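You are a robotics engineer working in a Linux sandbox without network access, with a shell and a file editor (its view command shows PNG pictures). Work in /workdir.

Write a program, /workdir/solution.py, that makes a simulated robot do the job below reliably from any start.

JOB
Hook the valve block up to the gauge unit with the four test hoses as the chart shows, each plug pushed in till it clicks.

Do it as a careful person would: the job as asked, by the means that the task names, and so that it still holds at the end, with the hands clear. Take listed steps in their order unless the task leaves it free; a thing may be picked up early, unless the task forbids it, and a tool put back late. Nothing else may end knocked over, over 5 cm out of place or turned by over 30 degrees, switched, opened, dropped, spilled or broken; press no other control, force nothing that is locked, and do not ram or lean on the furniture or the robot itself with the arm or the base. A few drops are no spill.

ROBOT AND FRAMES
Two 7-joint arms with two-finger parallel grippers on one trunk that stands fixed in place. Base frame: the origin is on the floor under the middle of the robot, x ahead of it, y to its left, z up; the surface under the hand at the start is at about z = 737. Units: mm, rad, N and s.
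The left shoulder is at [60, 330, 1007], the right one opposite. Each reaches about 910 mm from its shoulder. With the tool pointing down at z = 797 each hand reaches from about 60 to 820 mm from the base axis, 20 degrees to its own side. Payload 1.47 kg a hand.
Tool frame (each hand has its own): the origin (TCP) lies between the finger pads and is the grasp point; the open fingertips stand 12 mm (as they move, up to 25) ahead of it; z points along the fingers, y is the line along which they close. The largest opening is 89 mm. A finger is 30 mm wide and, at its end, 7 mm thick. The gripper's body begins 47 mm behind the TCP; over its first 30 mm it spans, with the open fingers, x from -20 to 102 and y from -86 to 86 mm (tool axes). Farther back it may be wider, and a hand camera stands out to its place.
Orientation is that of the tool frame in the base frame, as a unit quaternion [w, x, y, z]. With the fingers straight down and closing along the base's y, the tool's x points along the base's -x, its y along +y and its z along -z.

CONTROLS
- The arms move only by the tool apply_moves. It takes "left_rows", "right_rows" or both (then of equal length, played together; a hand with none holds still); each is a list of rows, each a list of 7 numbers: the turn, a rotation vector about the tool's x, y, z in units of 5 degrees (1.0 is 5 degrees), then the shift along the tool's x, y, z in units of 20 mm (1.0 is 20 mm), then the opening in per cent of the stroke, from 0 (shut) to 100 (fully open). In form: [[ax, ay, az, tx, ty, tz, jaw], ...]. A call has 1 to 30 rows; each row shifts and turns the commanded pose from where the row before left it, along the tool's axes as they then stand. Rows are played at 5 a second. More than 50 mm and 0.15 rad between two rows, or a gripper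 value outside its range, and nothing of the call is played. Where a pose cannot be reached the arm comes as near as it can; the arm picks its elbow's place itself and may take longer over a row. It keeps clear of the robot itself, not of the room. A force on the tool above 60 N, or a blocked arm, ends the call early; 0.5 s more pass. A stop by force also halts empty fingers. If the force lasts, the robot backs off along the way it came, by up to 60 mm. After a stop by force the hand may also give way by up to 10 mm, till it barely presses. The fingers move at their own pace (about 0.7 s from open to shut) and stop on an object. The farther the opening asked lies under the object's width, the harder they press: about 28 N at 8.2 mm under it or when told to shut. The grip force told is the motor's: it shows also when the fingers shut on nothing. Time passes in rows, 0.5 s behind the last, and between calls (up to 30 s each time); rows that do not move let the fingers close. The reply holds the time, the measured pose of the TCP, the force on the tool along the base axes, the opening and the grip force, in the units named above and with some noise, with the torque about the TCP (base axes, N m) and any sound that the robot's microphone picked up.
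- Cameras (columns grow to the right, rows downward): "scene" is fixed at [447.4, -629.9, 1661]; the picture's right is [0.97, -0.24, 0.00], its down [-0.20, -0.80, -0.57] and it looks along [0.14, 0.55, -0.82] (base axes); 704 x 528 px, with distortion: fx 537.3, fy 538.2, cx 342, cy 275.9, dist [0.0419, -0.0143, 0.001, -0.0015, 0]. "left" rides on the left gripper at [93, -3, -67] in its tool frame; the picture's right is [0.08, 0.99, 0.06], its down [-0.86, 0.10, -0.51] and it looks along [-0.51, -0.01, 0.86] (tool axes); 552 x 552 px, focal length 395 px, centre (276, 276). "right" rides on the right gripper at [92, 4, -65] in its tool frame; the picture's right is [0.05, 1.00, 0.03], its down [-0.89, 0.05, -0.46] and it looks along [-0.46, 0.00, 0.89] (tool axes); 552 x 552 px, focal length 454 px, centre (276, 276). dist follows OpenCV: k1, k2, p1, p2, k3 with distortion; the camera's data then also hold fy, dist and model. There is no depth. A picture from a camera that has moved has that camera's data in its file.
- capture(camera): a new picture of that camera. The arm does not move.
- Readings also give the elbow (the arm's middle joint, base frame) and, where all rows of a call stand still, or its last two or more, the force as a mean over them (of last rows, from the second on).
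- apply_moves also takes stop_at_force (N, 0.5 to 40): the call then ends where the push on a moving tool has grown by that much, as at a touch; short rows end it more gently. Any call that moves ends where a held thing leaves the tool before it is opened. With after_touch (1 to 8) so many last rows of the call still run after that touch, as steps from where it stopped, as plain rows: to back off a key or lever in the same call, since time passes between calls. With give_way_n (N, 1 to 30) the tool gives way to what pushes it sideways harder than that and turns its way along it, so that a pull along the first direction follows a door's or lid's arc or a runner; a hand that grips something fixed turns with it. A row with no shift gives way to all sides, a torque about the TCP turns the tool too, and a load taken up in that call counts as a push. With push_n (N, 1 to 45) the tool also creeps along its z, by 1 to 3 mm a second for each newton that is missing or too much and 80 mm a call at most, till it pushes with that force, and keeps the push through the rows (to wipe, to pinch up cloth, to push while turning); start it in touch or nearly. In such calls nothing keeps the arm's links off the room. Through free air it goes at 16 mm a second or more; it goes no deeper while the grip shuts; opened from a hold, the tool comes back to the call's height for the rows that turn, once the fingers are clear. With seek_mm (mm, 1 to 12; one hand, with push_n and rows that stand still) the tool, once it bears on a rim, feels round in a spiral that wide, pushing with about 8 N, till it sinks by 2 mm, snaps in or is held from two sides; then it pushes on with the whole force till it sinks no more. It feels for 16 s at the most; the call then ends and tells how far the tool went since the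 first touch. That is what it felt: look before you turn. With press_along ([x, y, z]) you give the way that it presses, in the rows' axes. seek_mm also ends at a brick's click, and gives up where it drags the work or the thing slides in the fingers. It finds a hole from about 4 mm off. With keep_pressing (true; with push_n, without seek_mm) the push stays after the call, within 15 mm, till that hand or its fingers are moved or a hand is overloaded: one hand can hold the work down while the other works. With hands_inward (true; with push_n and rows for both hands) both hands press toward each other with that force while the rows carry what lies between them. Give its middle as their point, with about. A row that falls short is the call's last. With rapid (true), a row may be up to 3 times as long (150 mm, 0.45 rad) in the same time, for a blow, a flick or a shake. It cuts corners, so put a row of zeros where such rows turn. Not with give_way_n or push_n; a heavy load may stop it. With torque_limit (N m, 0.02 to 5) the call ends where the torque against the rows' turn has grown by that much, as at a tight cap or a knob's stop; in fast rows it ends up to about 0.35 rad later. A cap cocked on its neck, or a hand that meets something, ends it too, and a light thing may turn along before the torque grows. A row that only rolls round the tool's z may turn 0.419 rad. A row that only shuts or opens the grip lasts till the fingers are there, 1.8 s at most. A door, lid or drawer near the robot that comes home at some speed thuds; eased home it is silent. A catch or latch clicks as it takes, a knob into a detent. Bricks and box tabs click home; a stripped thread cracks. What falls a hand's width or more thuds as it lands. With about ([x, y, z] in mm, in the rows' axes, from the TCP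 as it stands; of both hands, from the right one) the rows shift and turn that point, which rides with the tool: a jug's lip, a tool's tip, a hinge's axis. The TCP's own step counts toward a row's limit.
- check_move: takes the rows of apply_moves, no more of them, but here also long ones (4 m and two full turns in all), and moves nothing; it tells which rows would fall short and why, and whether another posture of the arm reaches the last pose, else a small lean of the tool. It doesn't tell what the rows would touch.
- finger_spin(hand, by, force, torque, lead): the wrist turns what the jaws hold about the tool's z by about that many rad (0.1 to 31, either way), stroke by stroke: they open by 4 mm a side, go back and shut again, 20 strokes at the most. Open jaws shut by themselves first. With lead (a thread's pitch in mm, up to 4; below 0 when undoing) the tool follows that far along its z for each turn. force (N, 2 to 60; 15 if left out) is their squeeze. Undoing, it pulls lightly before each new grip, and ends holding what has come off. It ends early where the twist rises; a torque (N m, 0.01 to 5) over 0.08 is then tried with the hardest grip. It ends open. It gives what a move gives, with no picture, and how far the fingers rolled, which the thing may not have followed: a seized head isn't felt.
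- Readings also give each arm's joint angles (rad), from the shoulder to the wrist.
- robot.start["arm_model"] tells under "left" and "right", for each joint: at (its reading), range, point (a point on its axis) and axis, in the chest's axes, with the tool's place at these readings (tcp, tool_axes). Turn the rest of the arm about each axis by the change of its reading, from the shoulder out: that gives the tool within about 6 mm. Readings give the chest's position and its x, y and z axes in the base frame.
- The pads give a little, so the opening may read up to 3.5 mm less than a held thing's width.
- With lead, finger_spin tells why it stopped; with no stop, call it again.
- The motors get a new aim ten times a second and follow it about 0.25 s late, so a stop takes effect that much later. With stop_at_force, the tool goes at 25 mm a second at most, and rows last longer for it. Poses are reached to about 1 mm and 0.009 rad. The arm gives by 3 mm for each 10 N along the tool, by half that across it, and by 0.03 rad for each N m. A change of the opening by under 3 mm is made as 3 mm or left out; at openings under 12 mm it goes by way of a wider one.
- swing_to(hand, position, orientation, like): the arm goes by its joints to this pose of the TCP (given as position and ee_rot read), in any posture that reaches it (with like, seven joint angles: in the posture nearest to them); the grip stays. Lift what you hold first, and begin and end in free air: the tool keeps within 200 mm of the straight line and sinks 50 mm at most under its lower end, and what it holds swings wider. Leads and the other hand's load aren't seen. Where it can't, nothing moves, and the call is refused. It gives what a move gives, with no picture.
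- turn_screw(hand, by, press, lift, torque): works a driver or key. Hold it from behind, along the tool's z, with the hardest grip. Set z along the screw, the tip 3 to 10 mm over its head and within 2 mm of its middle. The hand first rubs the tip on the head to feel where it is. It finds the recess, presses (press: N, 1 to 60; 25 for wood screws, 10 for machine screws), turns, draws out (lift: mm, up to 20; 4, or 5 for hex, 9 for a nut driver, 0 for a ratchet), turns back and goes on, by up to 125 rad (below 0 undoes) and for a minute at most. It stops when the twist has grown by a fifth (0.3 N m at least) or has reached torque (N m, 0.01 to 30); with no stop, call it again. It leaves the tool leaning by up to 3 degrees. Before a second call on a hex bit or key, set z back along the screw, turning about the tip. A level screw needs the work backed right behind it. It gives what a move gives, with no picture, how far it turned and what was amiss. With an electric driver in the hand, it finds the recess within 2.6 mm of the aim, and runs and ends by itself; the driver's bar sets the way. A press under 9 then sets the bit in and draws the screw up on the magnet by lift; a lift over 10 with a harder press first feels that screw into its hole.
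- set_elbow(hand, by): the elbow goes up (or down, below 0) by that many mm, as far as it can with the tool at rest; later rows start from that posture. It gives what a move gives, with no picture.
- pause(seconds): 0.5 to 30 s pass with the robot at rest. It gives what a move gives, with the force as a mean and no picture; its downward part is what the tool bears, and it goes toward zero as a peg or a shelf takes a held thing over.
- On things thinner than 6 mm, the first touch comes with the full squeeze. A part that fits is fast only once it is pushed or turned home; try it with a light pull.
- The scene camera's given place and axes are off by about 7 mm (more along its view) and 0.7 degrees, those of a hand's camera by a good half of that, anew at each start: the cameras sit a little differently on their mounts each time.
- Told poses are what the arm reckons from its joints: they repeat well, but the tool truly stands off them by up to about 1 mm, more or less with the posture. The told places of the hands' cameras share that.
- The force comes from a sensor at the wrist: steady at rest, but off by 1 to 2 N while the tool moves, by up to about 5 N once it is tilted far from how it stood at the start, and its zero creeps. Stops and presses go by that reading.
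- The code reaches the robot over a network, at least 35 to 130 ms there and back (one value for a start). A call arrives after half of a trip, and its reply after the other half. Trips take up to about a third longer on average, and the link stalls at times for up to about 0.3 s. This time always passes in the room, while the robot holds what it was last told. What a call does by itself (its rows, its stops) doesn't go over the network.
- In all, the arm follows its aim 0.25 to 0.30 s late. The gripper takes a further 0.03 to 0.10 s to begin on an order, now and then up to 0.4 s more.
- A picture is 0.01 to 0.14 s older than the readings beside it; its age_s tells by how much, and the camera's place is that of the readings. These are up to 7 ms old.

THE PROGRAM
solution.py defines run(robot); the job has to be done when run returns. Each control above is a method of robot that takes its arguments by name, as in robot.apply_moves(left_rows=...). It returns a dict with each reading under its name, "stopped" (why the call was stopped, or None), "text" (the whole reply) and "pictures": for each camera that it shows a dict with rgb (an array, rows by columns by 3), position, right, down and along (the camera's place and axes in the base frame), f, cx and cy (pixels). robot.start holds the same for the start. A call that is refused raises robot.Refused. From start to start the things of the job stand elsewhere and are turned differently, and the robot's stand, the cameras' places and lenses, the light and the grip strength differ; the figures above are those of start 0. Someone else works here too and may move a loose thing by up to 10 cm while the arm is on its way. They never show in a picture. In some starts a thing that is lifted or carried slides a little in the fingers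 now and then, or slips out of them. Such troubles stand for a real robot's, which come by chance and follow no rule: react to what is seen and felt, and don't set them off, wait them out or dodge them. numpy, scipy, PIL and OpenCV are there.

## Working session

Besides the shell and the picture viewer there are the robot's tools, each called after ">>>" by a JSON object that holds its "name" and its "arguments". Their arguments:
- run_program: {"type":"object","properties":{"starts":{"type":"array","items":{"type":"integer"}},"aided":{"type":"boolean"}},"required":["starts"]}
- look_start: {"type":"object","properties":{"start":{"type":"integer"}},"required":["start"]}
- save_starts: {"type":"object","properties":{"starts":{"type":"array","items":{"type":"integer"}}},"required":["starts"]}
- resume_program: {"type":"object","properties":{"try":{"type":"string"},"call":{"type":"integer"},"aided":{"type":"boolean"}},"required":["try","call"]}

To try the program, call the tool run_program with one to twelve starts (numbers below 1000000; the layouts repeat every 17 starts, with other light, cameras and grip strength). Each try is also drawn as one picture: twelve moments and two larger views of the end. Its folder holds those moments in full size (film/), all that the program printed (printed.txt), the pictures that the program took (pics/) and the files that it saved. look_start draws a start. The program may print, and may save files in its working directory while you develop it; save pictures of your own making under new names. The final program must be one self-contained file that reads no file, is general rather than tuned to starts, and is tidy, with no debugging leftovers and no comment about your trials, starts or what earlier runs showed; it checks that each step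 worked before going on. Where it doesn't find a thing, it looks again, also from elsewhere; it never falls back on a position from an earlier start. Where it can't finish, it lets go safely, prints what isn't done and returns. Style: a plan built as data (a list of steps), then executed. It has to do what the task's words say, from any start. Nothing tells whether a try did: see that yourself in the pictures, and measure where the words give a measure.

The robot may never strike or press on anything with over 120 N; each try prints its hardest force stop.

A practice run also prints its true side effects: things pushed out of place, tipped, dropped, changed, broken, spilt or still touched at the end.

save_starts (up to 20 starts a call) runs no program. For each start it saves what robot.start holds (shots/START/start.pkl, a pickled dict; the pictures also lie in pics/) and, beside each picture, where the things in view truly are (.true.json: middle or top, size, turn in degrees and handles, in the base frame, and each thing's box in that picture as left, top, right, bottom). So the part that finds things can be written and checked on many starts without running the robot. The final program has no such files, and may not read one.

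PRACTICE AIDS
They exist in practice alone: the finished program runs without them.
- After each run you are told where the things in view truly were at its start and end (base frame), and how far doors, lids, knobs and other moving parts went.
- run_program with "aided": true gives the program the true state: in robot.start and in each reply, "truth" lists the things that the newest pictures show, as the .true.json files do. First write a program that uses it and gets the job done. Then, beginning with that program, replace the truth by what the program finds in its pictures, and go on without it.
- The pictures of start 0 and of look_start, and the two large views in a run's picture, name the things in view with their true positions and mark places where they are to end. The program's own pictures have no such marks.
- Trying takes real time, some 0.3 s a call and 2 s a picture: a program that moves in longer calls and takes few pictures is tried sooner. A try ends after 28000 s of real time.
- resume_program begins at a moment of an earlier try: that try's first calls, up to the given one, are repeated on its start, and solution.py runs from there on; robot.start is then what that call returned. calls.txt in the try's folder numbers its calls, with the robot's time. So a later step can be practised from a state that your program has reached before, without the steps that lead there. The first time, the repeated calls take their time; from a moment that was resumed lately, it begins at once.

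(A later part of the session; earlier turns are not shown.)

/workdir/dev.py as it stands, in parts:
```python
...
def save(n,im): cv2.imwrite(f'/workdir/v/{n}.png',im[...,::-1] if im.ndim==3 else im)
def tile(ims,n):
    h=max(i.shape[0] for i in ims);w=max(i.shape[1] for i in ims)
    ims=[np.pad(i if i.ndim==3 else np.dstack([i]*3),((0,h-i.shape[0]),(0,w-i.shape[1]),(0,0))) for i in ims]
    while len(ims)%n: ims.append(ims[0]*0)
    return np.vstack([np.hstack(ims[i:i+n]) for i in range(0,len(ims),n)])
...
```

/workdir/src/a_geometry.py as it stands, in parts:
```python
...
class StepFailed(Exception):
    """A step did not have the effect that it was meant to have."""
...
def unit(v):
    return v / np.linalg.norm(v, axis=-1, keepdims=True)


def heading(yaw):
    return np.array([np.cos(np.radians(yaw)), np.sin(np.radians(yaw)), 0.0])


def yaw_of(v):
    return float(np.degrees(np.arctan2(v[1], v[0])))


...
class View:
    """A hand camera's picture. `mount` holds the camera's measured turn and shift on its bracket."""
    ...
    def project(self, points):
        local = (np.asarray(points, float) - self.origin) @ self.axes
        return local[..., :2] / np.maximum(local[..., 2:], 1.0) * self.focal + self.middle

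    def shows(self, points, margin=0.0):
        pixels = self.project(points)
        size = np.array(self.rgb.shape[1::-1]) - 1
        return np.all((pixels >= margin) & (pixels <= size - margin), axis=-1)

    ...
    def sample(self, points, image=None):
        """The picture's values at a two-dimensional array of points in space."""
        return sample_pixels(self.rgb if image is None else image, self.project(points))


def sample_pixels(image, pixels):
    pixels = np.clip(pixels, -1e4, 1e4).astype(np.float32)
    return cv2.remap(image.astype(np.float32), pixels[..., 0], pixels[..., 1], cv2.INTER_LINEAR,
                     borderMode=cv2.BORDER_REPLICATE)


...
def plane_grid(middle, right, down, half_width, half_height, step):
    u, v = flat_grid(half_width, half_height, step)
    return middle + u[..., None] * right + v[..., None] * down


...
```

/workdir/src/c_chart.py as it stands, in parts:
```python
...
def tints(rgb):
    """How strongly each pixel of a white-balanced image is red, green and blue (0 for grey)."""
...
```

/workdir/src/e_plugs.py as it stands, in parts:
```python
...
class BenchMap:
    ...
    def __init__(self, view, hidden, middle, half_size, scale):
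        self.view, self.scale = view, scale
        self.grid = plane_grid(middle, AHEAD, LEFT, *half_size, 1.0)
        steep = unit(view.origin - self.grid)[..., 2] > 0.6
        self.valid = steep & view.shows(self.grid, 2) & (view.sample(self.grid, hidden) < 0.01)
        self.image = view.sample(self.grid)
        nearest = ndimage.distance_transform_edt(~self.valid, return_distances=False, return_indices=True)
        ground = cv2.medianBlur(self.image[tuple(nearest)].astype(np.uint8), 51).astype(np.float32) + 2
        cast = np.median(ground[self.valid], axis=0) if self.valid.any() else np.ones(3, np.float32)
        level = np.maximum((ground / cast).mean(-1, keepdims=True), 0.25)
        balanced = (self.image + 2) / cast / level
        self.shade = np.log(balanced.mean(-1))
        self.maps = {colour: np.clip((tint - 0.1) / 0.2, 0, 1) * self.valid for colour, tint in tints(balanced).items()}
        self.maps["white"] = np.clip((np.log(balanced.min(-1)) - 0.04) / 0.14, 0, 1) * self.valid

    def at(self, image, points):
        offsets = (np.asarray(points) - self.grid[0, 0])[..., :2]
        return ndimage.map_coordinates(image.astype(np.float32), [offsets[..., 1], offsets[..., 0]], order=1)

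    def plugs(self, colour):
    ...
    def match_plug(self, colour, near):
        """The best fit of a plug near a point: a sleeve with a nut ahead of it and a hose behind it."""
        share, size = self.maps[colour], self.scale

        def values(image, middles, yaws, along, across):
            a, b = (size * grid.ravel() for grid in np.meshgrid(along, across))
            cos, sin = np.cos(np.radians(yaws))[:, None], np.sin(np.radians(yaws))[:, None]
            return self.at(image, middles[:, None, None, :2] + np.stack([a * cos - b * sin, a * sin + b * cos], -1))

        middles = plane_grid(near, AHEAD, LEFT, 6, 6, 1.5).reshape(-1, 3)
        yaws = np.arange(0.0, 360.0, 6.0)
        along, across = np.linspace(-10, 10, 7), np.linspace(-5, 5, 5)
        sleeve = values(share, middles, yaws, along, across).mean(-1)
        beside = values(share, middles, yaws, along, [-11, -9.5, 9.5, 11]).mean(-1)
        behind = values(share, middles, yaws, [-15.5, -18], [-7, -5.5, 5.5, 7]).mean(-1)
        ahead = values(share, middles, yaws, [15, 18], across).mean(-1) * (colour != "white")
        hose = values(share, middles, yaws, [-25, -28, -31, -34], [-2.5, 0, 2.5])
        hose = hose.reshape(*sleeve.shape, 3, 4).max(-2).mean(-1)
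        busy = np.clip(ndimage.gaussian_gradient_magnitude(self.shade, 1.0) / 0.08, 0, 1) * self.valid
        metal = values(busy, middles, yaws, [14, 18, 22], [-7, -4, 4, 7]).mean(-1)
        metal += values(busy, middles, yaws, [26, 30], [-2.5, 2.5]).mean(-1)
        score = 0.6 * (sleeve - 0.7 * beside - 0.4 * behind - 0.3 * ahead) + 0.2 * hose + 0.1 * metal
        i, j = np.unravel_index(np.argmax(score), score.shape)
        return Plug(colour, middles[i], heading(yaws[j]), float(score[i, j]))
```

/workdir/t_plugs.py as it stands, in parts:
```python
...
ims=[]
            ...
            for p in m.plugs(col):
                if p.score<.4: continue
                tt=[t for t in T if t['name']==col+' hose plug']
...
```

View /workdir/v/a.png

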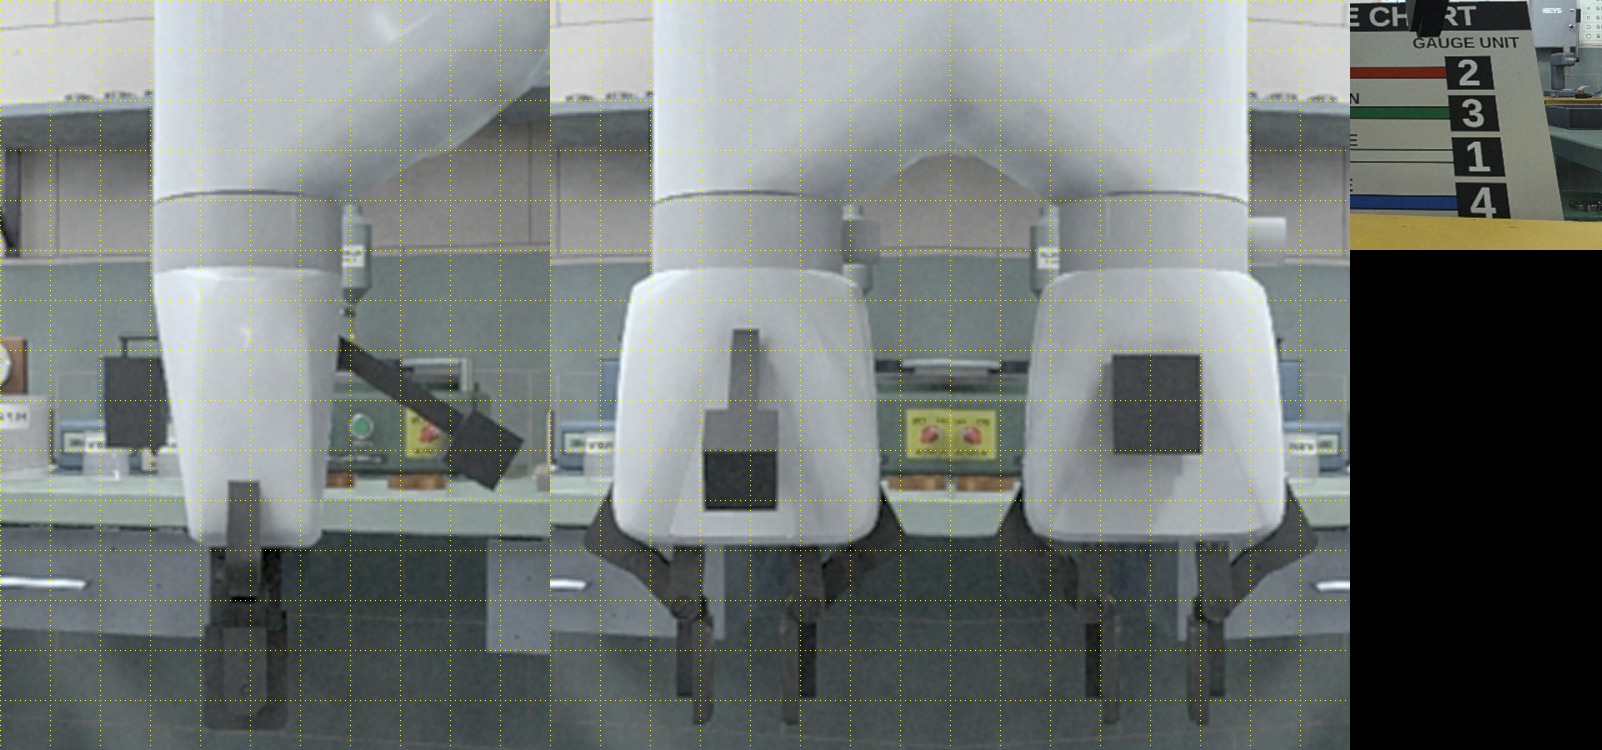

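```bash
cd /workdir && python3 - <<'EOF'
s=open('src/e_plugs.py').read()
s=s.replace('''        offsets = (np.asarray(points) - self.grid[0, 0])[..., :2]
        return ndimage.map_coordinates(image.astype(np.float32), [offsets[..., 1], offsets[..., 0]], order=1)
''','''        pixels = np.atleast_2d(points[..., :2] - self.grid[0, 0, :2])
        return sample_pixels(image, pixels.reshape(len(pixels), -1, 2)).reshape(points.shape[:-1])
''')
s=s.replace('''        busy = np.clip(ndimage.gaussian_gradient_magnitude(self.shade, 1.0) / 0.08, 0, 1) * self.valid
''','').replace('values(busy,','values(self.edges,')
s=s.replace('''        self.shade = np.log(balanced.mean(-1))
''','''        slope = ndimage.gaussian_gradient_magnitude(np.log(balanced.mean(-1)), 1.0)
        self.edges = np.clip(slope / 0.08, 0, 1) * self.valid
''')
open('src/e_plugs.py','w').write(s)
EOF
python3 t_plugs.py 7 14
```

```text
1  r0.98(6) r0.65[FALSE 574,-122] r0.64[FALSE 584,-150] r0.59[FALSE 574,-100] r0.58[FALSE 558,-28] g0.96(4) b0.99(8) b0.70[FALSE 594,-128] b0.65[FALSE 572,-149] b0.65[FALSE 650,-88] b0.62[FALSE 574,-176] b0.62[FALSE 625,-115] b0.60[FALSE 627,-29] w0.96(5) w0.73[FALSE 654,-47] w0.67[FALSE 650,-112] w0.61[FALSE 634,-82] | r0.96(5) r0.70[FALSE 604,-465] r0.66[FALSE 560,-2] r0.62[FALSE 582,-143] r0.61[FALSE 578,-111] r0.61[FALSE 603,-254] r0.59[FALSE 600,-237] r0.59[FALSE 592,-310] r0.59[FALSE 572,-84] r0.57[FALSE 565,-44] r0.57[FALSE 602,-429] g0.96(5) b0.98(5) b0.70(10) b0.69[FALSE 629,-5] b0.66[FALSE 541,-410] b0.64[FALSE 654,-54] b0.63[FALSE 576,-138] b0.61[FALSE 576,-156] b0.59[FALSE 601,-115] b0.59[FALSE 633,-100] b0.45[FALSE 595,-571] b0.43[FALSE 804,-578] w0.72[FALSE 612,-242] w0.70[FALSE 658,-28] w0.66[FALSE 654,-102] w0.65(6) w0.64[FALSE 663,-584] w0.63[FALSE 605,-320]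 w0.61[FALSE 660,28] w0.59[FALSE 604,-290] w0.54[FALSE 664,-120] w0.50[FALSE 614,-526] w0.49[FALSE 598,-550] w0.44[FALSE 511,-451] | 0.7s
2  r0.98(3) r0.70[FALSE 558,168] r0.64[FALSE 618,-57] r0.64[FALSE 588,46] r0.62[FALSE 578,71] r0.62[FALSE 601,4] r0.61[FALSE 572,92] r0.60[FALSE 614,-100] r0.58[FALSE 559,137] r0.58[FALSE 563,120] r0.57[FALSE 606,-117] g0.97(4) g0.63[FALSE 470,-93] g0.60[FALSE 452,207] g0.59[FALSE 446,-4] g0.58[FALSE 442,42] g0.57[FALSE 452,-45] g0.57[FALSE 454,158] g0.57[FALSE 445,-22] g0.56[FALSE 442,70] g0.55[FALSE 450,132] g0.53[FALSE 455,177] g0.48[FALSE 489,-126] b0.97(4) b0.62[FALSE 484,-98] b0.59[FALSE 526,231] b0.58[FALSE 482,-38] b0.58[FALSE 483,-116] b0.57[FALSE 477,-7] b0.57[FALSE 476,23] b0.56[FALSE 472,62] b0.56[FALSE 480,118] b0.52[FALSE 490,150] w0.58[FALSE 654,164] w0.57[FALSE 625,-83] w0.48[FALSE 564,214] w0.43[FALSE 551,290] | r0.97(4) r0.67[FALSE 616,-68] r0.64[FALSE 612,-46] r0.61[FALSE 548,-262] r0.61[FALSE 599,-5] r0.59[FALSE 554,-232] r0.58[FALSE 571,-197] r0.57[FALSE 602,-118] g0.95(5) g0.64[FALSE 490,-236] g0.63[FALSE 465,-95] g0.59[FALSE 482,-145] g0.58[FALSE 446,-48] g0.57[FALSE 450,-67] g0.50[FALSE 442,-22] b0.96(4) b0.64[FALSE 468,-152] b0.62[FALSE 475,-83] b0.61[FALSE 476,-37] b0.60[FALSE 476,-116] b0.60[FALSE 476,-52] b0.60[FALSE 464,-170] b0.59[FALSE 447,-195] b0.58[FALSE 548,-474] b0.53[FALSE 683,-464] b0.50[FALSE 350,-454] b0.48[FALSE 612,-471] b0.44[FALSE 418,-454] w0.53[FALSE 622,-78] w0.44[FALSE 511,-277] | 0.6s
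5  r0.98(7) r0.67[FALSE 604,61] r0.64[FALSE 616,26] r0.60[FALSE 591,105] r0.56[FALSE 632,-12] r0.56[FALSE 626,5] r0.55[FALSE 656,-54] g0.96(8) g0.65[FALSE 456,243] g0.55[FALSE 405,-68] g0.51[FALSE 476,100] g0.49[FALSE 404,-155] b0.96(7) b0.63[FALSE 622,82] b0.58[FALSE 592,31] b0.56[FALSE 494,-25] b0.56[FALSE 539,25] b0.55[FALSE 567,31] b0.55[FALSE 482,-56] b0.54[FALSE 508,6] b0.52[FALSE 492,-93] b0.52[FALSE 510,-136] b0.52[FALSE 522,-170] w0.55(9) w0.45[FALSE 639,138] w0.44[FALSE 581,166] | r0.56[FALSE 664,-68] r0.50[FALSE 465,-465] r0.46[FALSE 520,-462] r0.44[FALSE 688,-293] g0.94(12) b0.96(8) b0.71[FALSE 512,-269] b0.61[FALSE 502,-430] b0.55[FALSE 488,-111] b0.55[FALSE 514,-199] b0.55[FALSE 500,-142] b0.54[FALSE 472,-74] b0.54[FALSE 502,-156] b0.54[FALSE 517,-226] w0.97(10) w0.71[FALSE 782,-596] w0.52[FALSE 650,-412] | 0.5s
6  r0.98(2) r0.73[FALSE 647,235] r0.60[FALSE 624,-54] r0.60[FALSE 643,206] r0.59[FALSE 633,24] r0.59[FALSE 632,8] r0.58[FALSE 639,129] r0.58[FALSE 628,-28] r0.57[FALSE 634,68] r0.57[FALSE 636,98] r0.57[FALSE 616,-81] g0.98(5) g0.70[FALSE 432,290] g0.57[FALSE 385,24] g0.56[FALSE 390,44] g0.56[FALSE 438,266] g0.56[FALSE 374,-36] g0.56[FALSE 444,207] g0.56[FALSE 446,237] g0.55[FALSE 408,84] g0.55[FALSE 442,182] g0.55[FALSE 438,165] g0.55[FALSE 382,2] g0.55[FALSE 422,111] g0.54[FALSE 430,132] g0.54[FALSE 413,98] g0.50[FALSE 365,-65] b0.99(3) b0.70[FALSE 528,234] b0.63[FALSE 575,29] b0.57[FALSE 538,-52] b0.57[FALSE 552,-18] b0.56[FALSE 534,208] b0.55[FALSE 574,69] b0.55[FALSE 564,120] b0.54[FALSE 558,150] b0.54[FALSE 550,169] b0.54[FALSE 518,-88] w0.97(3) w0.54[FALSE 658,160] w0.45[FALSE 662,280] w0.43[FALSE 528,279] | r0.97(5) r0.71[FALSE 604,-222] r0.69[FALSE 616,-124] r0.60[FALSE 608,-197] r0.60[FALSE 624,-68] r0.58[FALSE 616,-145] r0.56[FALSE 638,-3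] r0.56[FALSE 639,21] r0.55[FALSE 638,46] g0.95(4) g0.64[FALSE 368,-157] g0.56[FALSE 368,-142] g0.55[FALSE 377,-60] g0.53[FALSE 371,-90] g0.50[FALSE 388,-7] b0.97(4) b0.64[FALSE 580,30] b0.62[FALSE 472,-191] b0.59[FALSE 590,-422] b0.56[FALSE 566,-400] b0.55[FALSE 423,-430] b0.55[FALSE 502,-116] b0.55[FALSE 479,-160] b0.54[FALSE 572,17] b0.54[FALSE 560,-12] b0.54[FALSE 589,-402] b0.54[FALSE 548,-44] b0.54[FALSE 488,-142] b0.53[FALSE 557,-424] b0.53[FALSE 520,-90] b0.53[FALSE 558,-28] b0.52[FALSE 542,-60] b0.46[FALSE 343,-430] b0.45[FALSE 416,-408] b0.42[FALSE 473,-405] b0.42[FALSE 508,-405] w0.57[FALSE 764,-551] w0.45[FALSE 600,-266] | 1.1s
7  r0.97(8) r0.85(8) r0.65[FALSE 524,294] r0.62[FALSE 626,-124] g0.89(6) b0.97(7) b0.69[FALSE 456,165] b0.55[FALSE 468,134] b0.52[FALSE 480,100] b0.51[FALSE 512,-59] b0.51[FALSE 487,66] b0.50[FALSE 500,8] b0.50[FALSE 512,-30] b0.50[FALSE 554,-167] b0.49[FALSE 522,-78] b0.49[FALSE 486,43] b0.48[FALSE 542,-132] b0.48[FALSE 535,-104] w0.97(7) w0.68[FALSE 648,-176] w0.58[FALSE 652,-128] w0.48[FALSE 531,355] | r0.97(6) r0.65[FALSE 615,-130] r0.56[FALSE 590,-104] r0.55[FALSE 535,-43] r0.54[FALSE 575,-90] r0.54[FALSE 551,-68] r0.50[FALSE 520,-14] g0.97(10) b0.97(7) b0.71[FALSE 576,-285] b0.57[FALSE 564,-250] b0.56[FALSE 539,-424] b0.54[FALSE 532,-146] b0.54[FALSE 498,-58] b0.53[FALSE 552,-217] b0.53[FALSE 510,-97] b0.53[FALSE 490,-20] b0.53[FALSE 520,-118] b0.52[FALSE 544,-184] b0.52[FALSE 500,-76] b0.50[FALSE 556,-450] b0.49[FALSE 607,-446] b0.46[FALSE 688,-439] b0.45[FALSE 427,-462] b0.42[FALSE 427,-436] w0.85(5) w0.72[FALSE 638,-184] w0.66[FALSE 652,-398] w0.65[FALSE 645,-289] w0.64[FALSE 644,-152] w0.63[FALSE 650,-98] w0.50[FALSE 596,-342] w0.44[FALSE 378,-453] | 0.8s
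8  r0.74(4) r0.63[FALSE 616,-51] r0.62[FALSE 614,-87] r0.57[FALSE 648,60] r0.55[FALSE 636,21] r0.55[FALSE 654,78] r0.55[FALSE 626,-14] g0.97(6) b0.99(3) b0.67[FALSE 549,164] b0.62[FALSE 578,74] b0.59[FALSE 575,105] b0.58[FALSE 563,137] b0.57[FALSE 579,58] b0.53[FALSE 568,-76] b0.53[FALSE 572,35] b0.52[FALSE 570,2] b0.51[FALSE 571,-42] b0.49[FALSE 565,-115] w0.96(3) w0.74[FALSE 696,160] w0.49[FALSE 536,208] w0.41[FALSE 631,-130] | r0.98(0) g0.92(2) b0.97(1) b0.66[FALSE 511,-282] b0.58[FALSE 544,-225] b0.58[FALSE 554,-206] b0.57[FALSE 532,-258] b0.55[FALSE 472,-434] b0.54[FALSE 564,-161] b0.53[FALSE 568,-95] b0.53[FALSE 568,-124] b0.49[FALSE 578,-26] b0.46[FALSE 584,-471] b0.44[FALSE 607,-445] b0.42[FALSE 779,-464] w0.64[FALSE 663,-460] w0.59[FALSE 623,-156] w0.59[FALSE 636,-430] w0.45[FALSE 638,-138] | 0.5s
10  r0.64[FALSE 618,2] r0.50[FALSE 638,24] g0.94(1) b0.96(0) b0.66[FALSE 567,202] b0.58[FALSE 574,-111] b0.56[FALSE 580,-128] b0.55[FALSE 586,-162] b0.52[FALSE 498,-9] b0.52[FALSE 487,74] b0.52[FALSE 504,134] b0.52[FALSE 490,40] b0.51[FALSE 548,-76] b0.51[FALSE 524,164] b0.49[FALSE 522,-42] b0.49[FALSE 512,-27] w0.97(3) w0.42[FALSE 612,222] | r0.96(2) r0.63[FALSE 620,-384] r0.49[FALSE 620,8] g0.96(3) b0.95(3) b0.71[FALSE 584,-204] b0.63[FALSE 570,-108] b0.60[FALSE 532,-476] b0.59[FALSE 584,-150] b0.56[FALSE 532,-58] b0.55[FALSE 820,-482] b0.55[FALSE 527,-519] b0.54[FALSE 559,-88] b0.53[FALSE 666,-479] b0.51[FALSE 784,-482] b0.51[FALSE 510,-34] b0.50[FALSE 597,-524] b0.42[FALSE 412,-476] b0.41[FALSE 403,-514] b0.40[FALSE 563,-478] b0.40[FALSE 573,-526] w0.74(2) w0.67[FALSE 640,-242] w0.60[FALSE 708,-40] w0.60[FALSE 686,-516] w0.47[FALSE 594,-424] | 0.6s
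11  r0.66[FALSE 588,-90] r0.65[FALSE 552,-164] r0.63[FALSE 598,-79] r0.58[FALSE 619,216] r0.58[FALSE 605,96] r0.57[FALSE 602,124] r0.57[FALSE 630,-22] r0.57[FALSE 630,48] r0.57[FALSE 608,192] r0.56[FALSE 616,79] r0.55[FALSE 600,174] r0.55[FALSE 634,24] r0.52[FALSE 636,-6] g0.97(2) g0.69[FALSE 462,145] g0.61[FALSE 524,-170] g0.58[FALSE 497,-78] g0.57[FALSE 481,32] g0.57[FALSE 472,103] g0.56[FALSE 477,70] g0.56[FALSE 488,5] g0.55[FALSE 492,-18] b0.98(1) b0.67[FALSE 538,-172] b0.65[FALSE 603,-46] b0.64[FALSE 579,-90] b0.63[FALSE 608,60] b0.62[FALSE 562,-130] b0.61[FALSE 578,-108] b0.58[FALSE 580,90] b0.57[FALSE 605,5] b0.55[FALSE 543,92] b0.55[FALSE 605,32] w0.86(4) w0.58[FALSE 676,-5] w0.47[FALSE 716,-2] | r0.97(2) r0.61[FALSE 554,-182] r0.59[FALSE 630,46] r0.57[FALSE 590,-98] r0.56[FALSE 632,20] r0.55[FALSE 621,-52] r0.54[FALSE 614,-66] g0.97(3) g0.60[FALSE 526,-207] g0.57[FALSE 480,29] g0.57[FALSE 546,-300] g0.56[FALSE 495,-66] g0.56[FALSE 487,-17] g0.56[FALSE 504,-128] g0.55[FALSE 482,9] g0.55[FALSE 496,-84] g0.53[FALSE 532,-236] g0.53[FALSE 534,-252] b0.98(4) b0.69[FALSE 474,-270] b0.62[FALSE 444,-439] b0.60[FALSE 509,-220] b0.59[FALSE 538,-176] b0.58[FALSE 606,-47] b0.58[FALSE 514,-205] b0.57[FALSE 564,-130] b0.55[FALSE 578,-100] b0.55[FALSE 606,2] b0.54[FALSE 606,32] b0.54[FALSE 484,-253] b0.41[FALSE 508,-460] w0.98(3) w0.69[FALSE 593,-292] w0.66[FALSE 590,-267] w0.65[FALSE 639,-70] w0.65[FALSE 597,-164] w0.64[FALSE 589,-253] w0.64[FALSE 619,-107] w0.63[FALSE 588,-236] w0.62[FALSE 610,-129] w0.62[FALSE 568,-236] w0.61[FALSE 592,-194] w0.61[FALSE 668,36] w0.59[FALSE 658,-472] w0.56[FALSE 682,-16] w0.54[FALSE 560,-366] w0.48[FALSE 811,-466] w0.40[FALSE 708,-478] | 0.8s
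13  r0.97(4) r0.69[FALSE 592,84] r0.63[FALSE 586,32] r0.62[FALSE 611,-2] r0.59[FALSE 662,-128] r0.57[FALSE 648,-78] r0.54[FALSE 654,-98] r0.53[FALSE 640,-44] g0.95(6) g0.60[FALSE 454,37] g0.59[FALSE 442,14] g0.57[FALSE 458,66] g0.57[FALSE 458,88] g0.56[FALSE 424,-12] g0.56[FALSE 385,-78] g0.56[FALSE 404,-40] g0.55[FALSE 378,-92] g0.55[FALSE 396,172] g0.55[FALSE 449,101] g0.54[FALSE 427,140] g0.54[FALSE 383,204] b0.97(4) b0.69[FALSE 478,217] b0.63[FALSE 443,-3] b0.62[FALSE 469,66] b0.59[FALSE 460,35] b0.58[FALSE 440,-23] b0.55[FALSE 462,-84] b0.55[FALSE 448,-58] b0.54[FALSE 490,104] b0.53[FALSE 498,163] b0.52[FALSE 480,-125] b0.52[FALSE 472,-108] b0.51[FALSE 504,136] w0.58[FALSE 666,-86] | r0.71[FALSE 592,28] r0.60[FALSE 656,-97] r0.60[FALSE 648,-72] r0.60[FALSE 627,-22] r0.57[FALSE 668,-151] r0.56[FALSE 660,-124] r0.55[FALSE 666,-170] r0.45[FALSE 694,-284] g0.97(2) g0.60[FALSE 392,-199] g0.59[FALSE 460,26] g0.56[FALSE 444,-2] g0.54[FALSE 384,-104] g0.53[FALSE 374,-137] g0.53[FALSE 417,-40] g0.53[FALSE 405,-62] b0.97(3) b0.72[FALSE 528,-217] b0.64[FALSE 455,3] b0.60[FALSE 521,-200] b0.58[FALSE 550,-474] b0.56[FALSE 462,-81] b0.55[FALSE 547,-516] b0.55[FALSE 482,-127] b0.54[FALSE 456,-62] b0.54[FALSE 497,-152] b0.49[FALSE 618,-517] b0.45[FALSE 422,-487] b0.44[FALSE 285,-542] b0.43[FALSE 688,-468] b0.40[FALSE 596,-520] w0.83[FALSE 706,-480] w0.81[FALSE 708,-500] w0.67(4) w0.65[FALSE 604,36] w0.59[FALSE 674,-120] w0.57[FALSE 669,-93] w0.45[FALSE 541,-258] w0.40[FALSE 662,-58] | 0.8s
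14  r0.46(6) g0.91(5) b0.94(4) b0.64[FALSE 564,128] b0.61[FALSE 585,-63] b0.57[FALSE 597,4] b0.52[FALSE 568,-88] w0.97(5) w0.49[FALSE 686,-36] w0.48[FALSE 560,178] w0.48[FALSE 523,194] | r0.98(3) r0.57[FALSE 524,-171] r0.56[FALSE 545,-208] g0.95(2) b0.97(2) b0.68[FALSE 512,-314] b0.55[FALSE 514,-260] b0.53[FALSE 515,-292] b0.51[FALSE 587,-4] b0.47[FALSE 403,-474] w0.72[FALSE 448,-491] w0.68[FALSE 502,-495] w0.48[FALSE 596,-229] w0.47[FALSE 814,-526] w0.46[FALSE 508,-364] | 0.5s
15  r0.98(6) r0.65[FALSE 602,-146] r0.62[FALSE 626,86] r0.62[FALSE 622,-99] r0.60[FALSE 584,-172] r0.58[FALSE 630,-40] r0.56[FALSE 626,-78] r0.55[FALSE 619,-12] r0.55[FALSE 616,4] r0.54[FALSE 614,55] g0.96(6) b0.98(3) b0.66[FALSE 556,140] b0.53[FALSE 494,60] b0.52[FALSE 516,106] b0.52[FALSE 533,123] b0.51[FALSE 535,-122] b0.51[FALSE 524,-84] b0.50[FALSE 493,30] b0.50[FALSE 493,2] b0.49[FALSE 513,-32] w0.61[FALSE 646,-64] w0.59[FALSE 648,-42] w0.51[FALSE 658,34] w0.47[FALSE 622,140] w0.46[FALSE 598,168] | r0.97(5) r0.67[FALSE 563,-336] r0.62[FALSE 632,-23] r0.60[FALSE 602,-152] r0.55[FALSE 554,-316] g0.97(2) b0.98(2) b0.54[FALSE 514,-270] b0.52[FALSE 376,-558] b0.50[FALSE 380,-510] b0.49[FALSE 509,-31] b0.43[FALSE 805,-535] b0.41[FALSE 842,-572] w0.97(3) w0.78[FALSE 660,-552] w0.63[FALSE 796,-590] w0.61[FALSE 652,-48] w0.61[FALSE 579,-394] w0.60[FALSE 660,46] w0.59[FALSE 700,-508] w0.58[FALSE 646,-80] w0.46[FALSE 828,-534] | 0.6s
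16  r0.95(1) r0.67[FALSE 639,-56] r0.66[FALSE 627,-88] r0.62[FALSE 618,-112] r0.61[FALSE 666,2] r0.59[FALSE 642,-42] r0.57[FALSE 656,-14] r0.54[FALSE 608,-149] r0.52[FALSE 668,26] r0.49[FALSE 624,104] g0.98(2) g0.64[FALSE 536,-22] g0.61[FALSE 539,29] g0.57[FALSE 543,210] g0.57[FALSE 547,143] g0.56[FALSE 546,193] g0.54[FALSE 542,93] b0.94(0) b0.68[FALSE 567,42] b0.65[FALSE 548,22] b0.65[FALSE 544,-26] b0.64[FALSE 600,-121] b0.61[FALSE 546,-48] b0.60[FALSE 554,-67] b0.55[FALSE 577,-90] b0.50[FALSE 615,-152] w0.98(3) w0.71[FALSE 680,5] w0.62[FALSE 688,-68] w0.55[FALSE 573,122] | r0.97(5) r0.62[FALSE 600,-156] r0.59[FALSE 638,-310] r0.58[FALSE 612,-119] r0.57[FALSE 622,-103] r0.57[FALSE 610,-224] r0.57[FALSE 669,32] g0.98(6) g0.66[FALSE 532,-248] g0.62[FALSE 530,-32] b0.66[FALSE 531,-20] b0.66[FALSE 612,-156] b0.64[FALSE 536,-37] b0.63[FALSE 592,-123] b0.61[FALSE 557,-80] b0.60[FALSE 570,-97] b0.59[FALSE 628,-192] b0.58[FALSE 640,-220] b0.58[FALSE 656,-267] b0.53[FALSE 674,-317] b0.52[FALSE 456,-560] b0.52[FALSE 536,11] b0.44[FALSE 379,-524] w0.96(3) w0.73[FALSE 676,12] w0.50[FALSE 516,3] w0.48[FALSE 628,-360] w0.48[FALSE 690,-32] w0.45[FALSE 534,-298] w0.42[FALSE 408,-534] | 0.7s
```

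View /workdir/v/a.png

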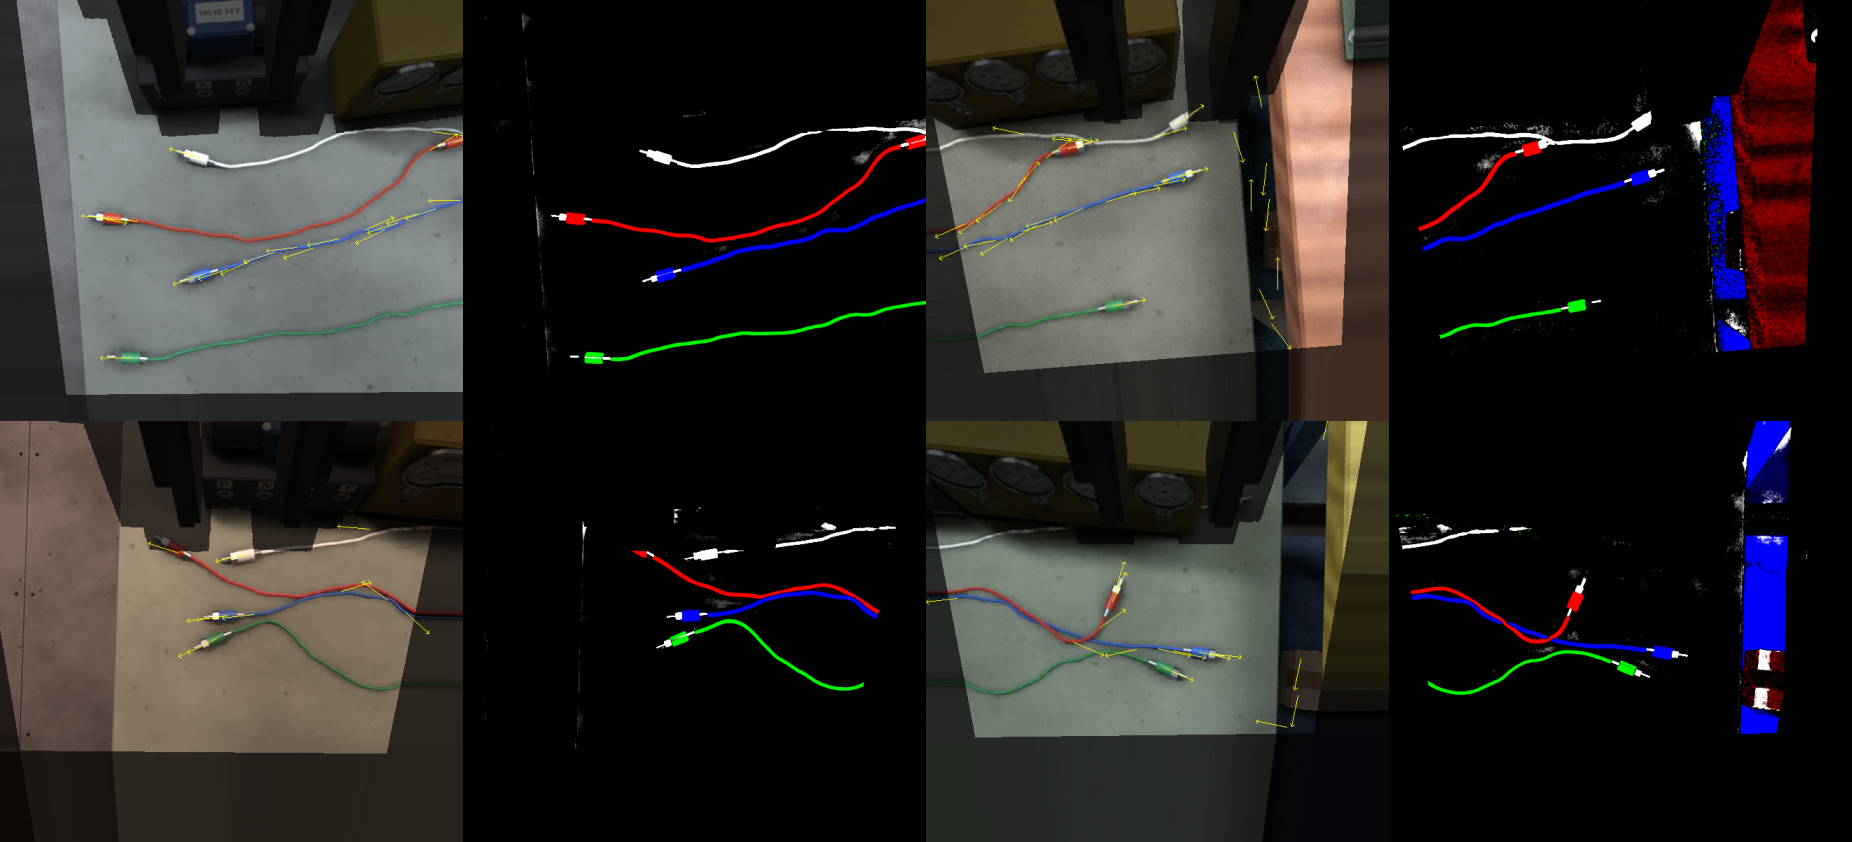

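```bash
cd /workdir && cat > src/e_plugs.py <<'EOF'
# ---------------------------------------------------------------- hoses and plugs

@dataclass
class Plug:
    """`middle` is the middle of the coloured sleeve; `axis` points toward the nipple."""
    colour: str
    middle: np.ndarray
    axis: np.ndarray
    score: float = 0.0


def membership(strength, least):
    """1 on a thing and 0 off it, with the edge where its strength has fallen to a half."""
    peak = cv2.dilate(cv2.GaussianBlur(strength.astype(np.float32), (0, 0), 1.0), np.ones((5, 5), np.uint8))
    return np.clip(2.5 * strength / np.maximum(peak, least) - 0.7, 0, 1)


class BenchMap:
    """A picture laid flat at the plugs' height, a millimetre to the pixel, as one map per hose colour."""

    def __init__(self, view, hidden, middle, half_size, scale):
        self.view, self.scale = view, scale
        self.grid = plane_grid(middle, AHEAD, LEFT, *half_size, 1.0)
        steep = unit(view.origin - self.grid)[..., 2] > 0.6
        self.valid = steep & view.shows(self.grid, 2) & (view.sample(self.grid, hidden) < 0.01)
        if not self.valid.any():
            raise StepFailed("the picture does not show the bench")
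        self.image = view.sample(self.grid)
        nearest = ndimage.distance_transform_edt(~self.valid, return_distances=False, return_indices=True)
        ground = cv2.medianBlur(self.image[tuple(nearest)].astype(np.uint8), 51).astype(np.float32) + 2
        cast = self.bench_colour(ground)
        ground /= cast
        level = ground.mean(-1, keepdims=True)
        self.plain = self.valid & (np.ptp(ground / level, axis=-1) < 0.2) & (level[..., 0] > 0.25)
        balanced = (self.image + 2) / cast / np.maximum(level, 0.25)
        slope = ndimage.gaussian_gradient_magnitude(np.log(balanced.mean(-1)), 1.0)
        self.edges = np.clip(slope / 0.08, 0, 1) * self.valid
        self.maps = {colour: membership(tint, 0.3) * self.plain for colour, tint in tints(balanced).items()}
        lighter = np.minimum(np.log(balanced.min(-1)), 0.3)
        self.maps["white"] = membership(lighter, 0.2) * self.plain

    def bench_colour(self, ground):
        """The commonest colour, which is the bench's."""
        pixels = ground[self.valid][::37]
        chroma = pixels / pixels.sum(-1, keepdims=True)
        votes = cKDTree(chroma).query_ball_point(chroma[::20], 0.015, return_length=True)
        return np.median(pixels[np.linalg.norm(chroma - chroma[20 * np.argmax(votes)], axis=1) < 0.02], axis=0)

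    def at(self, image, points):
        pixels = np.atleast_2d(points[..., :2] - self.grid[0, 0, :2])
        return sample_pixels(image, pixels.reshape(len(pixels), -1, 2)).reshape(points.shape[:-1])

    def plugs(self, colour):
        """The plugs of one colour, best first."""
        thick = cv2.GaussianBlur(self.maps[colour].astype(np.float32), (0, 0), 5.0 * self.scale)
        peaks = np.argwhere((thick > 0.5) & (thick == ndimage.maximum_filter(thick, 11)))
        peaks = sorted(map(tuple, peaks), key=lambda peak: -thick[peak])[:25]
        kept = []
        for plug in sorted((self.match_plug(colour, self.grid[peak]) for peak in peaks), key=lambda plug: -plug.score):
            if all(np.linalg.norm(plug.middle - other.middle) > 14 for other in kept):
                kept.append(plug)
        return kept

    def match_plug(self, colour, near):
        """The best fit of a plug near a point: a sleeve with a nut ahead of it and a hose behind it."""
        middles = plane_grid(near, AHEAD, LEFT, 7.5, 7.5, 1.5).reshape(-1, 3)
        yaws = np.arange(0.0, 360.0, 6.0)
        cos, sin = np.cos(np.radians(yaws))[:, None, None], np.sin(np.radians(yaws))[:, None, None]

        def values(image, along, across):
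            a, b = self.scale * np.array(np.meshgrid(along, across))
            return self.at(image, middles[:, None, None, None, :2] + np.stack([a * cos - b * sin, a * sin + b * cos], -1))

        def mean(image, along, across):
            return values(image, along, across).mean((-1, -2))

        share, along, across = self.maps[colour], np.linspace(-10, 10, 7), [-5, -4, 0, 4, 5]
        sleeve = mean(share, along, across) - 0.7 * mean(share, along, [-11, -9.5, 9.5, 11])
        sleeve -= 0.4 * mean(share, [-15.5, -18], [-7, -5.5, 5.5, 7]) + 0.3 * mean(share, [38, 42, 46], [-2, 0, 2])
        if colour != "white":
            sleeve -= 0.3 * mean(share, [15, 18], across)
        hose = values(share, [-26, -30, -36, -39, -42], [-3, 0, 3]).max(-2).mean(-1)
        metal = mean(self.edges, [14, 18, 22], [-7, -4, 4, 7]) + mean(self.edges, [26, 30], [-2.5, 2.5])
        score = 0.65 * sleeve + 0.15 * hose + 0.1 * metal
        i, j = np.unravel_index(np.argmax(score), score.shape)
        return Plug(colour, middles[i], heading(yaws[j]), float(score[i, j]))


def plug_outline(view, middles, axes, scale, from_behind):
    """Pixels on the outline of the sleeve for many poses at once, and the way out of it at each."""
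    toward = view.origin - middles
    toward = toward - axes * np.sum(toward * axes, -1, keepdims=True)
    limit = np.arccos(PLUG_RADIUS * scale / np.linalg.norm(toward, axis=-1, keepdims=True))
    first, half, radius = unit(toward), SLEEVE / 2, PLUG_RADIUS
    second = np.cross(axes, first)
    along, arc = np.linspace(2 - half, half - 2, 9), np.linspace(-1.0, 1.0, 13)
    # Each piece: (along the axis, radius, angle, step outward along the axis, step outward in radius).
    pieces = [(along, radius, limit, 0, 1), (along, radius, -limit, 0, 1), (half, radius, arc, 1, 0)]
    if from_behind:
        far = np.linspace(1.6, 2.4, 6)
        pieces += [(0.4 - half, radius - 0.2, np.r_[far, -far], 0, 1), (-half, 3.7, 1.4 * arc, 0, -1)]
    else:
        pieces += [(-half, radius, arc, -1, 0)]

    def pixels(s, r, angle):
        s, r, angle = (x[..., None] for x in np.broadcast_arrays(s, r, angle, limit)[:3])
        radial = np.cos(angle) * first[:, None] + np.sin(angle) * second[:, None]
        return view.project(middles[:, None] + scale * (s * axes[:, None] + r * radial))

    points, normals = [], []
    for s, r, angle, ds, dr in pieces:
        on = pixels(s, r, angle)
        tangent = (pixels(s + 0.1, r, angle) if np.ndim(s) else pixels(s, r, angle + 0.02)) - on
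        normal = unit(tangent[..., ::-1] * [1, -1])
        points.append(on)
        normals.append(normal * np.sign(np.sum(normal * (pixels(s + ds, r + dr, angle) - on), -1, keepdims=True)))
    return np.concatenate(points, 1), np.concatenate(normals, 1)


def fit_plug(views, guess, scale, spread):
    """Fits the sleeve's outline in the pictures; the score is the share of it that lies on an edge.

    `spread` tells how far off the guess may be: along, across and up in mm, then yaw and pitch.
    """
    spread = np.array(spread, float)
    side = unit(np.cross(UP, guess.axis))
    frame = np.array([guess.axis, side, np.cross(guess.axis, side)])
    images = [cv2.GaussianBlur(view.rgb.astype(np.float32), (0, 0), 0.7) for view in views]
    behind = [unit(view.origin - guess.middle) @ guess.axis < -0.35 for view in views]

    def poses(x):
        return guess.middle + x[:, :3] @ frame, unit(guess.axis + np.radians(x[:, 3:]) @ frame[1:])

    def outlines(x):
        return [plug_outline(view, *poses(x), scale, rear) for view, rear in zip(views, behind)]

    def contrast(image, points, normals, gap):
        inside, outside = (sample_pixels(image, points + way * gap * normals) for way in (-1, 1))
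        change = (inside - outside) / (inside.mean(-1) + outside.mean(-1) + 50)[..., None]
        light = change.mean(-1)
        if guess.colour == "white":
            return np.maximum(light, -0.5 * light)
        return np.maximum(1.5 * (change[..., COLOURS.index(guess.colour)] - light) + 0.25 * np.abs(light), 0)

    random = np.random.default_rng(0)
    x, scatter = np.zeros(5), np.diag(spread ** 2)
    for gap in np.geomspace(4.0, 1.3, 10):
        trials = random.multivariate_normal(x, scatter, 700)
        merit = np.mean([np.tanh(contrast(image, *outline, gap) / 0.15).mean(-1)
                         for image, outline in zip(images, outlines(trials))], axis=0)
        best = trials[np.argsort(0.006 * np.sum((trials / spread) ** 2, -1) - merit)[:50]]
        x, scatter = best.mean(0), 1.6 * np.cov(best.T) + np.diag((0.02 * spread) ** 2)

    offsets = np.arange(-2.5, 2.51, 0.125)
    for _ in range(3):
        targets, ways, weights = [], [], []
        for image, (points, normals) in zip(images, outlines(x[None])):
            profile = contrast(image, points + offsets[:, None, None] * normals, normals, 1.0)
            shift = offsets[np.argmax(ndimage.gaussian_filter1d(profile, 3, axis=0), axis=0)]
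            targets.append(points[0] + shift[:, None] * normals[0])
            ways.append(normals[0])
            weights.append(np.clip(profile.max(0) / 0.05 - 0.2, 0, 1) * (np.abs(shift) < 2.4))
        targets, ways, weights = map(np.concatenate, (targets, ways, weights))

        def misses(y):
            return np.sum((np.concatenate([points[0] for points, _ in outlines(y[None])]) - targets) * ways, -1)

        x = least_squares(lambda y: np.r_[np.arcsinh(1.5 * misses(y)) * weights / 1.8, y / spread], x).x
    middles, axes = poses(x[None])
    return Plug(guess.colour, middles[0], axes[0], float(np.mean((weights > 0.4) & (np.abs(misses(x)) < 1.5))))


EOF
cat > t_fit.py <<'EOF'
from dev import *
import time,sys
exec(''.join(open(f'src/{n}.py').read() for n in ['a_geometry','b_ports','c_chart','d_shapes','e_plugs']))
def overlay(v,p,s,half=70,k=3):
    pts,n=plug_outline(v,p.middle[None],p.axis[None],s,unit(v.origin-p.middle)@p.axis<-.35)
    c=v.project(p.middle); M=np.array([[-k,0,k*(c[0]+half)],[0,-k,k*(c[1]+half)]])
    im=cv2.warpAffine(v.rgb,M,(2*k*half,2*k*half),flags=cv2.INTER_CUBIC); im=(255*(im/255.)**.7).astype(np.uint8)
    for q in pts[0]: cv2.circle(im,tuple(np.round(M@np.r_[q,1]).astype(int)),1,(255,255,0),-1)
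    for a,h in ((33,0),(22,7),(-22,0)): cv2.circle(im,tuple(np.round(M@np.r_[v.project(p.middle+s*(a*p.axis+h*UP)),1]).astype(int)),2,(0,255,255),-1)
    return im
if __name__=='__main__':
    L=pickle.load(open('runs/003_start0/log.pkl','rb'));s=1.067;ims=[]
    for k,col,c,yaw in ((2,'white',[623,147,744.5],117),(5,'red',[659,-443,744.5],-61),(7,'red',[659,-443,802.5],-61),(8,'red',[664,-212,786],11)):
        v=View(L[k][2]['pictures'][L[k][1]]); g=Plug(col,np.array(c)-10.5*s*heading(yaw),heading(yaw)); t=time.time()
        p=fit_plug([v],g,s,[4,4,4,4,5]); print(p.middle-g.middle,round(yaw_of(p.axis),1),round(np.degrees(p.axis[2]),1),round(p.score,2),round(time.time()-t,2))
        ims.append(overlay(v,p,s))
    save('a',tile(ims,4))
EOF
python3 t_fit.py; sed -i 's/if p.score<.4: continue/if p.score<.55: continue/' t_plugs.py; python3 t_plugs.py | cut -c1-250
```

```text
[ 1.61  0.26 -0.36] 117.2 -1.1 0.95 0.28
[0.78 5.   3.54] -61.3 -1.9 0.98 0.28
[2.57 1.74 1.7 ] -60.8 -0.5 0.77 0.37
[-4.38  2.28  2.86] 11.0 -1.6 0.82 0.36
1  r0.98(7) g0.96(4) b0.99(8) w0.90(5) w0.68[FALSE 645,-120] w0.66[FALSE 632,-84] w0.65[FALSE 648,-30] | r0.97(5) g0.96(5) b0.98(5) w0.71[FALSE 604,-321] w0.69[FALSE 651,-112] w0.69[FALSE 610,-242] w0.62[FALSE 660,24] w0.60(9) w0.60[FALSE 608,-286] w
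2  r0.98(3) g0.97(4) b0.96(3) | r0.97(4) r0.58[FALSE 616,-58] g0.96(5) b0.96(4) b0.58[FALSE 478,-112] | 0.4s
5  r0.98(7) g0.97(8) b0.95(6) | g0.94(12) b0.97(7) b0.63[FALSE 368,-436] w0.96(10) w0.75[FALSE 782,-595] w0.62[FALSE 790,-623] w0.57[FALSE 650,-412] w0.56[FALSE 636,-246] | 0.4s
6  r0.98(2) g0.98(5) b0.97(3) w0.97(3) | r0.98(5) g0.95(5) b0.98(4) w0.62[FALSE 764,-551] | 0.3s
7  r0.97(8) r0.85(9) g0.92(6) b0.97(7) w0.98(7) w0.56[FALSE 648,-178] | g0.97(10) b0.97(7) b0.56[FALSE 372,-437] w0.85(5) w0.72[FALSE 652,-396] w0.65[FALSE 639,-186] | 0.4s
8  g0.97(6) b0.98(3) w0.96(4) | r0.98(0) g0.97(2) b0.99(1) b0.67[FALSE 723,-454] w0.71[FALSE 632,-430] w0.61[FALSE 636,-136] w0.55[FALSE 632,-157] | 0.4s
10  g0.97(1) b0.95(1) w0.97(2) | r0.97(2) g0.96(3) b0.95(2) b0.60[FALSE 780,-482] w0.78(2) w0.66[FALSE 707,-40] w0.63[FALSE 636,-232] | 0.4s
11  g0.97(2) b0.98(1) b0.58[FALSE 538,-172] w0.82[FALSE 688,183] w0.64[FALSE 670,-9] | r0.97(3) g0.98(3) b0.98(4) b0.66[FALSE 646,-484] b0.62[FALSE 731,-458] b0.58[FALSE 647,-452] b0.56[FALSE 384,-471] w0.98(3) w0.59[FALSE 661,-474] w0.59[FALSE 682,-
13  r0.97(4) g0.95(6) b0.97(4) | g0.97(2) b0.97(3) b0.59[FALSE 428,-532] b0.58[FALSE 426,-481] w0.69(4) | 0.5s
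14  g0.97(5) b0.90(4) w0.92(5) w0.59[FALSE 680,-32] | r0.98(3) g0.98(2) b0.97(2) b0.77[FALSE 664,-520] | 0.4s
15  r0.97(6) g0.96(6) b0.98(3) | r0.97(4) g0.97(2) b0.98(2) b0.56[FALSE 752,-525] w0.93(3) w0.65[FALSE 698,-508] w0.62[FALSE 652,-52] w0.59[FALSE 790,-585] | 0.5s
16  r0.98(1) g0.98(2) b0.93(2) w0.98(3) w0.66[FALSE 688,-71] | r0.97(5) g0.97(6) w0.96(3) | 0.4s
```

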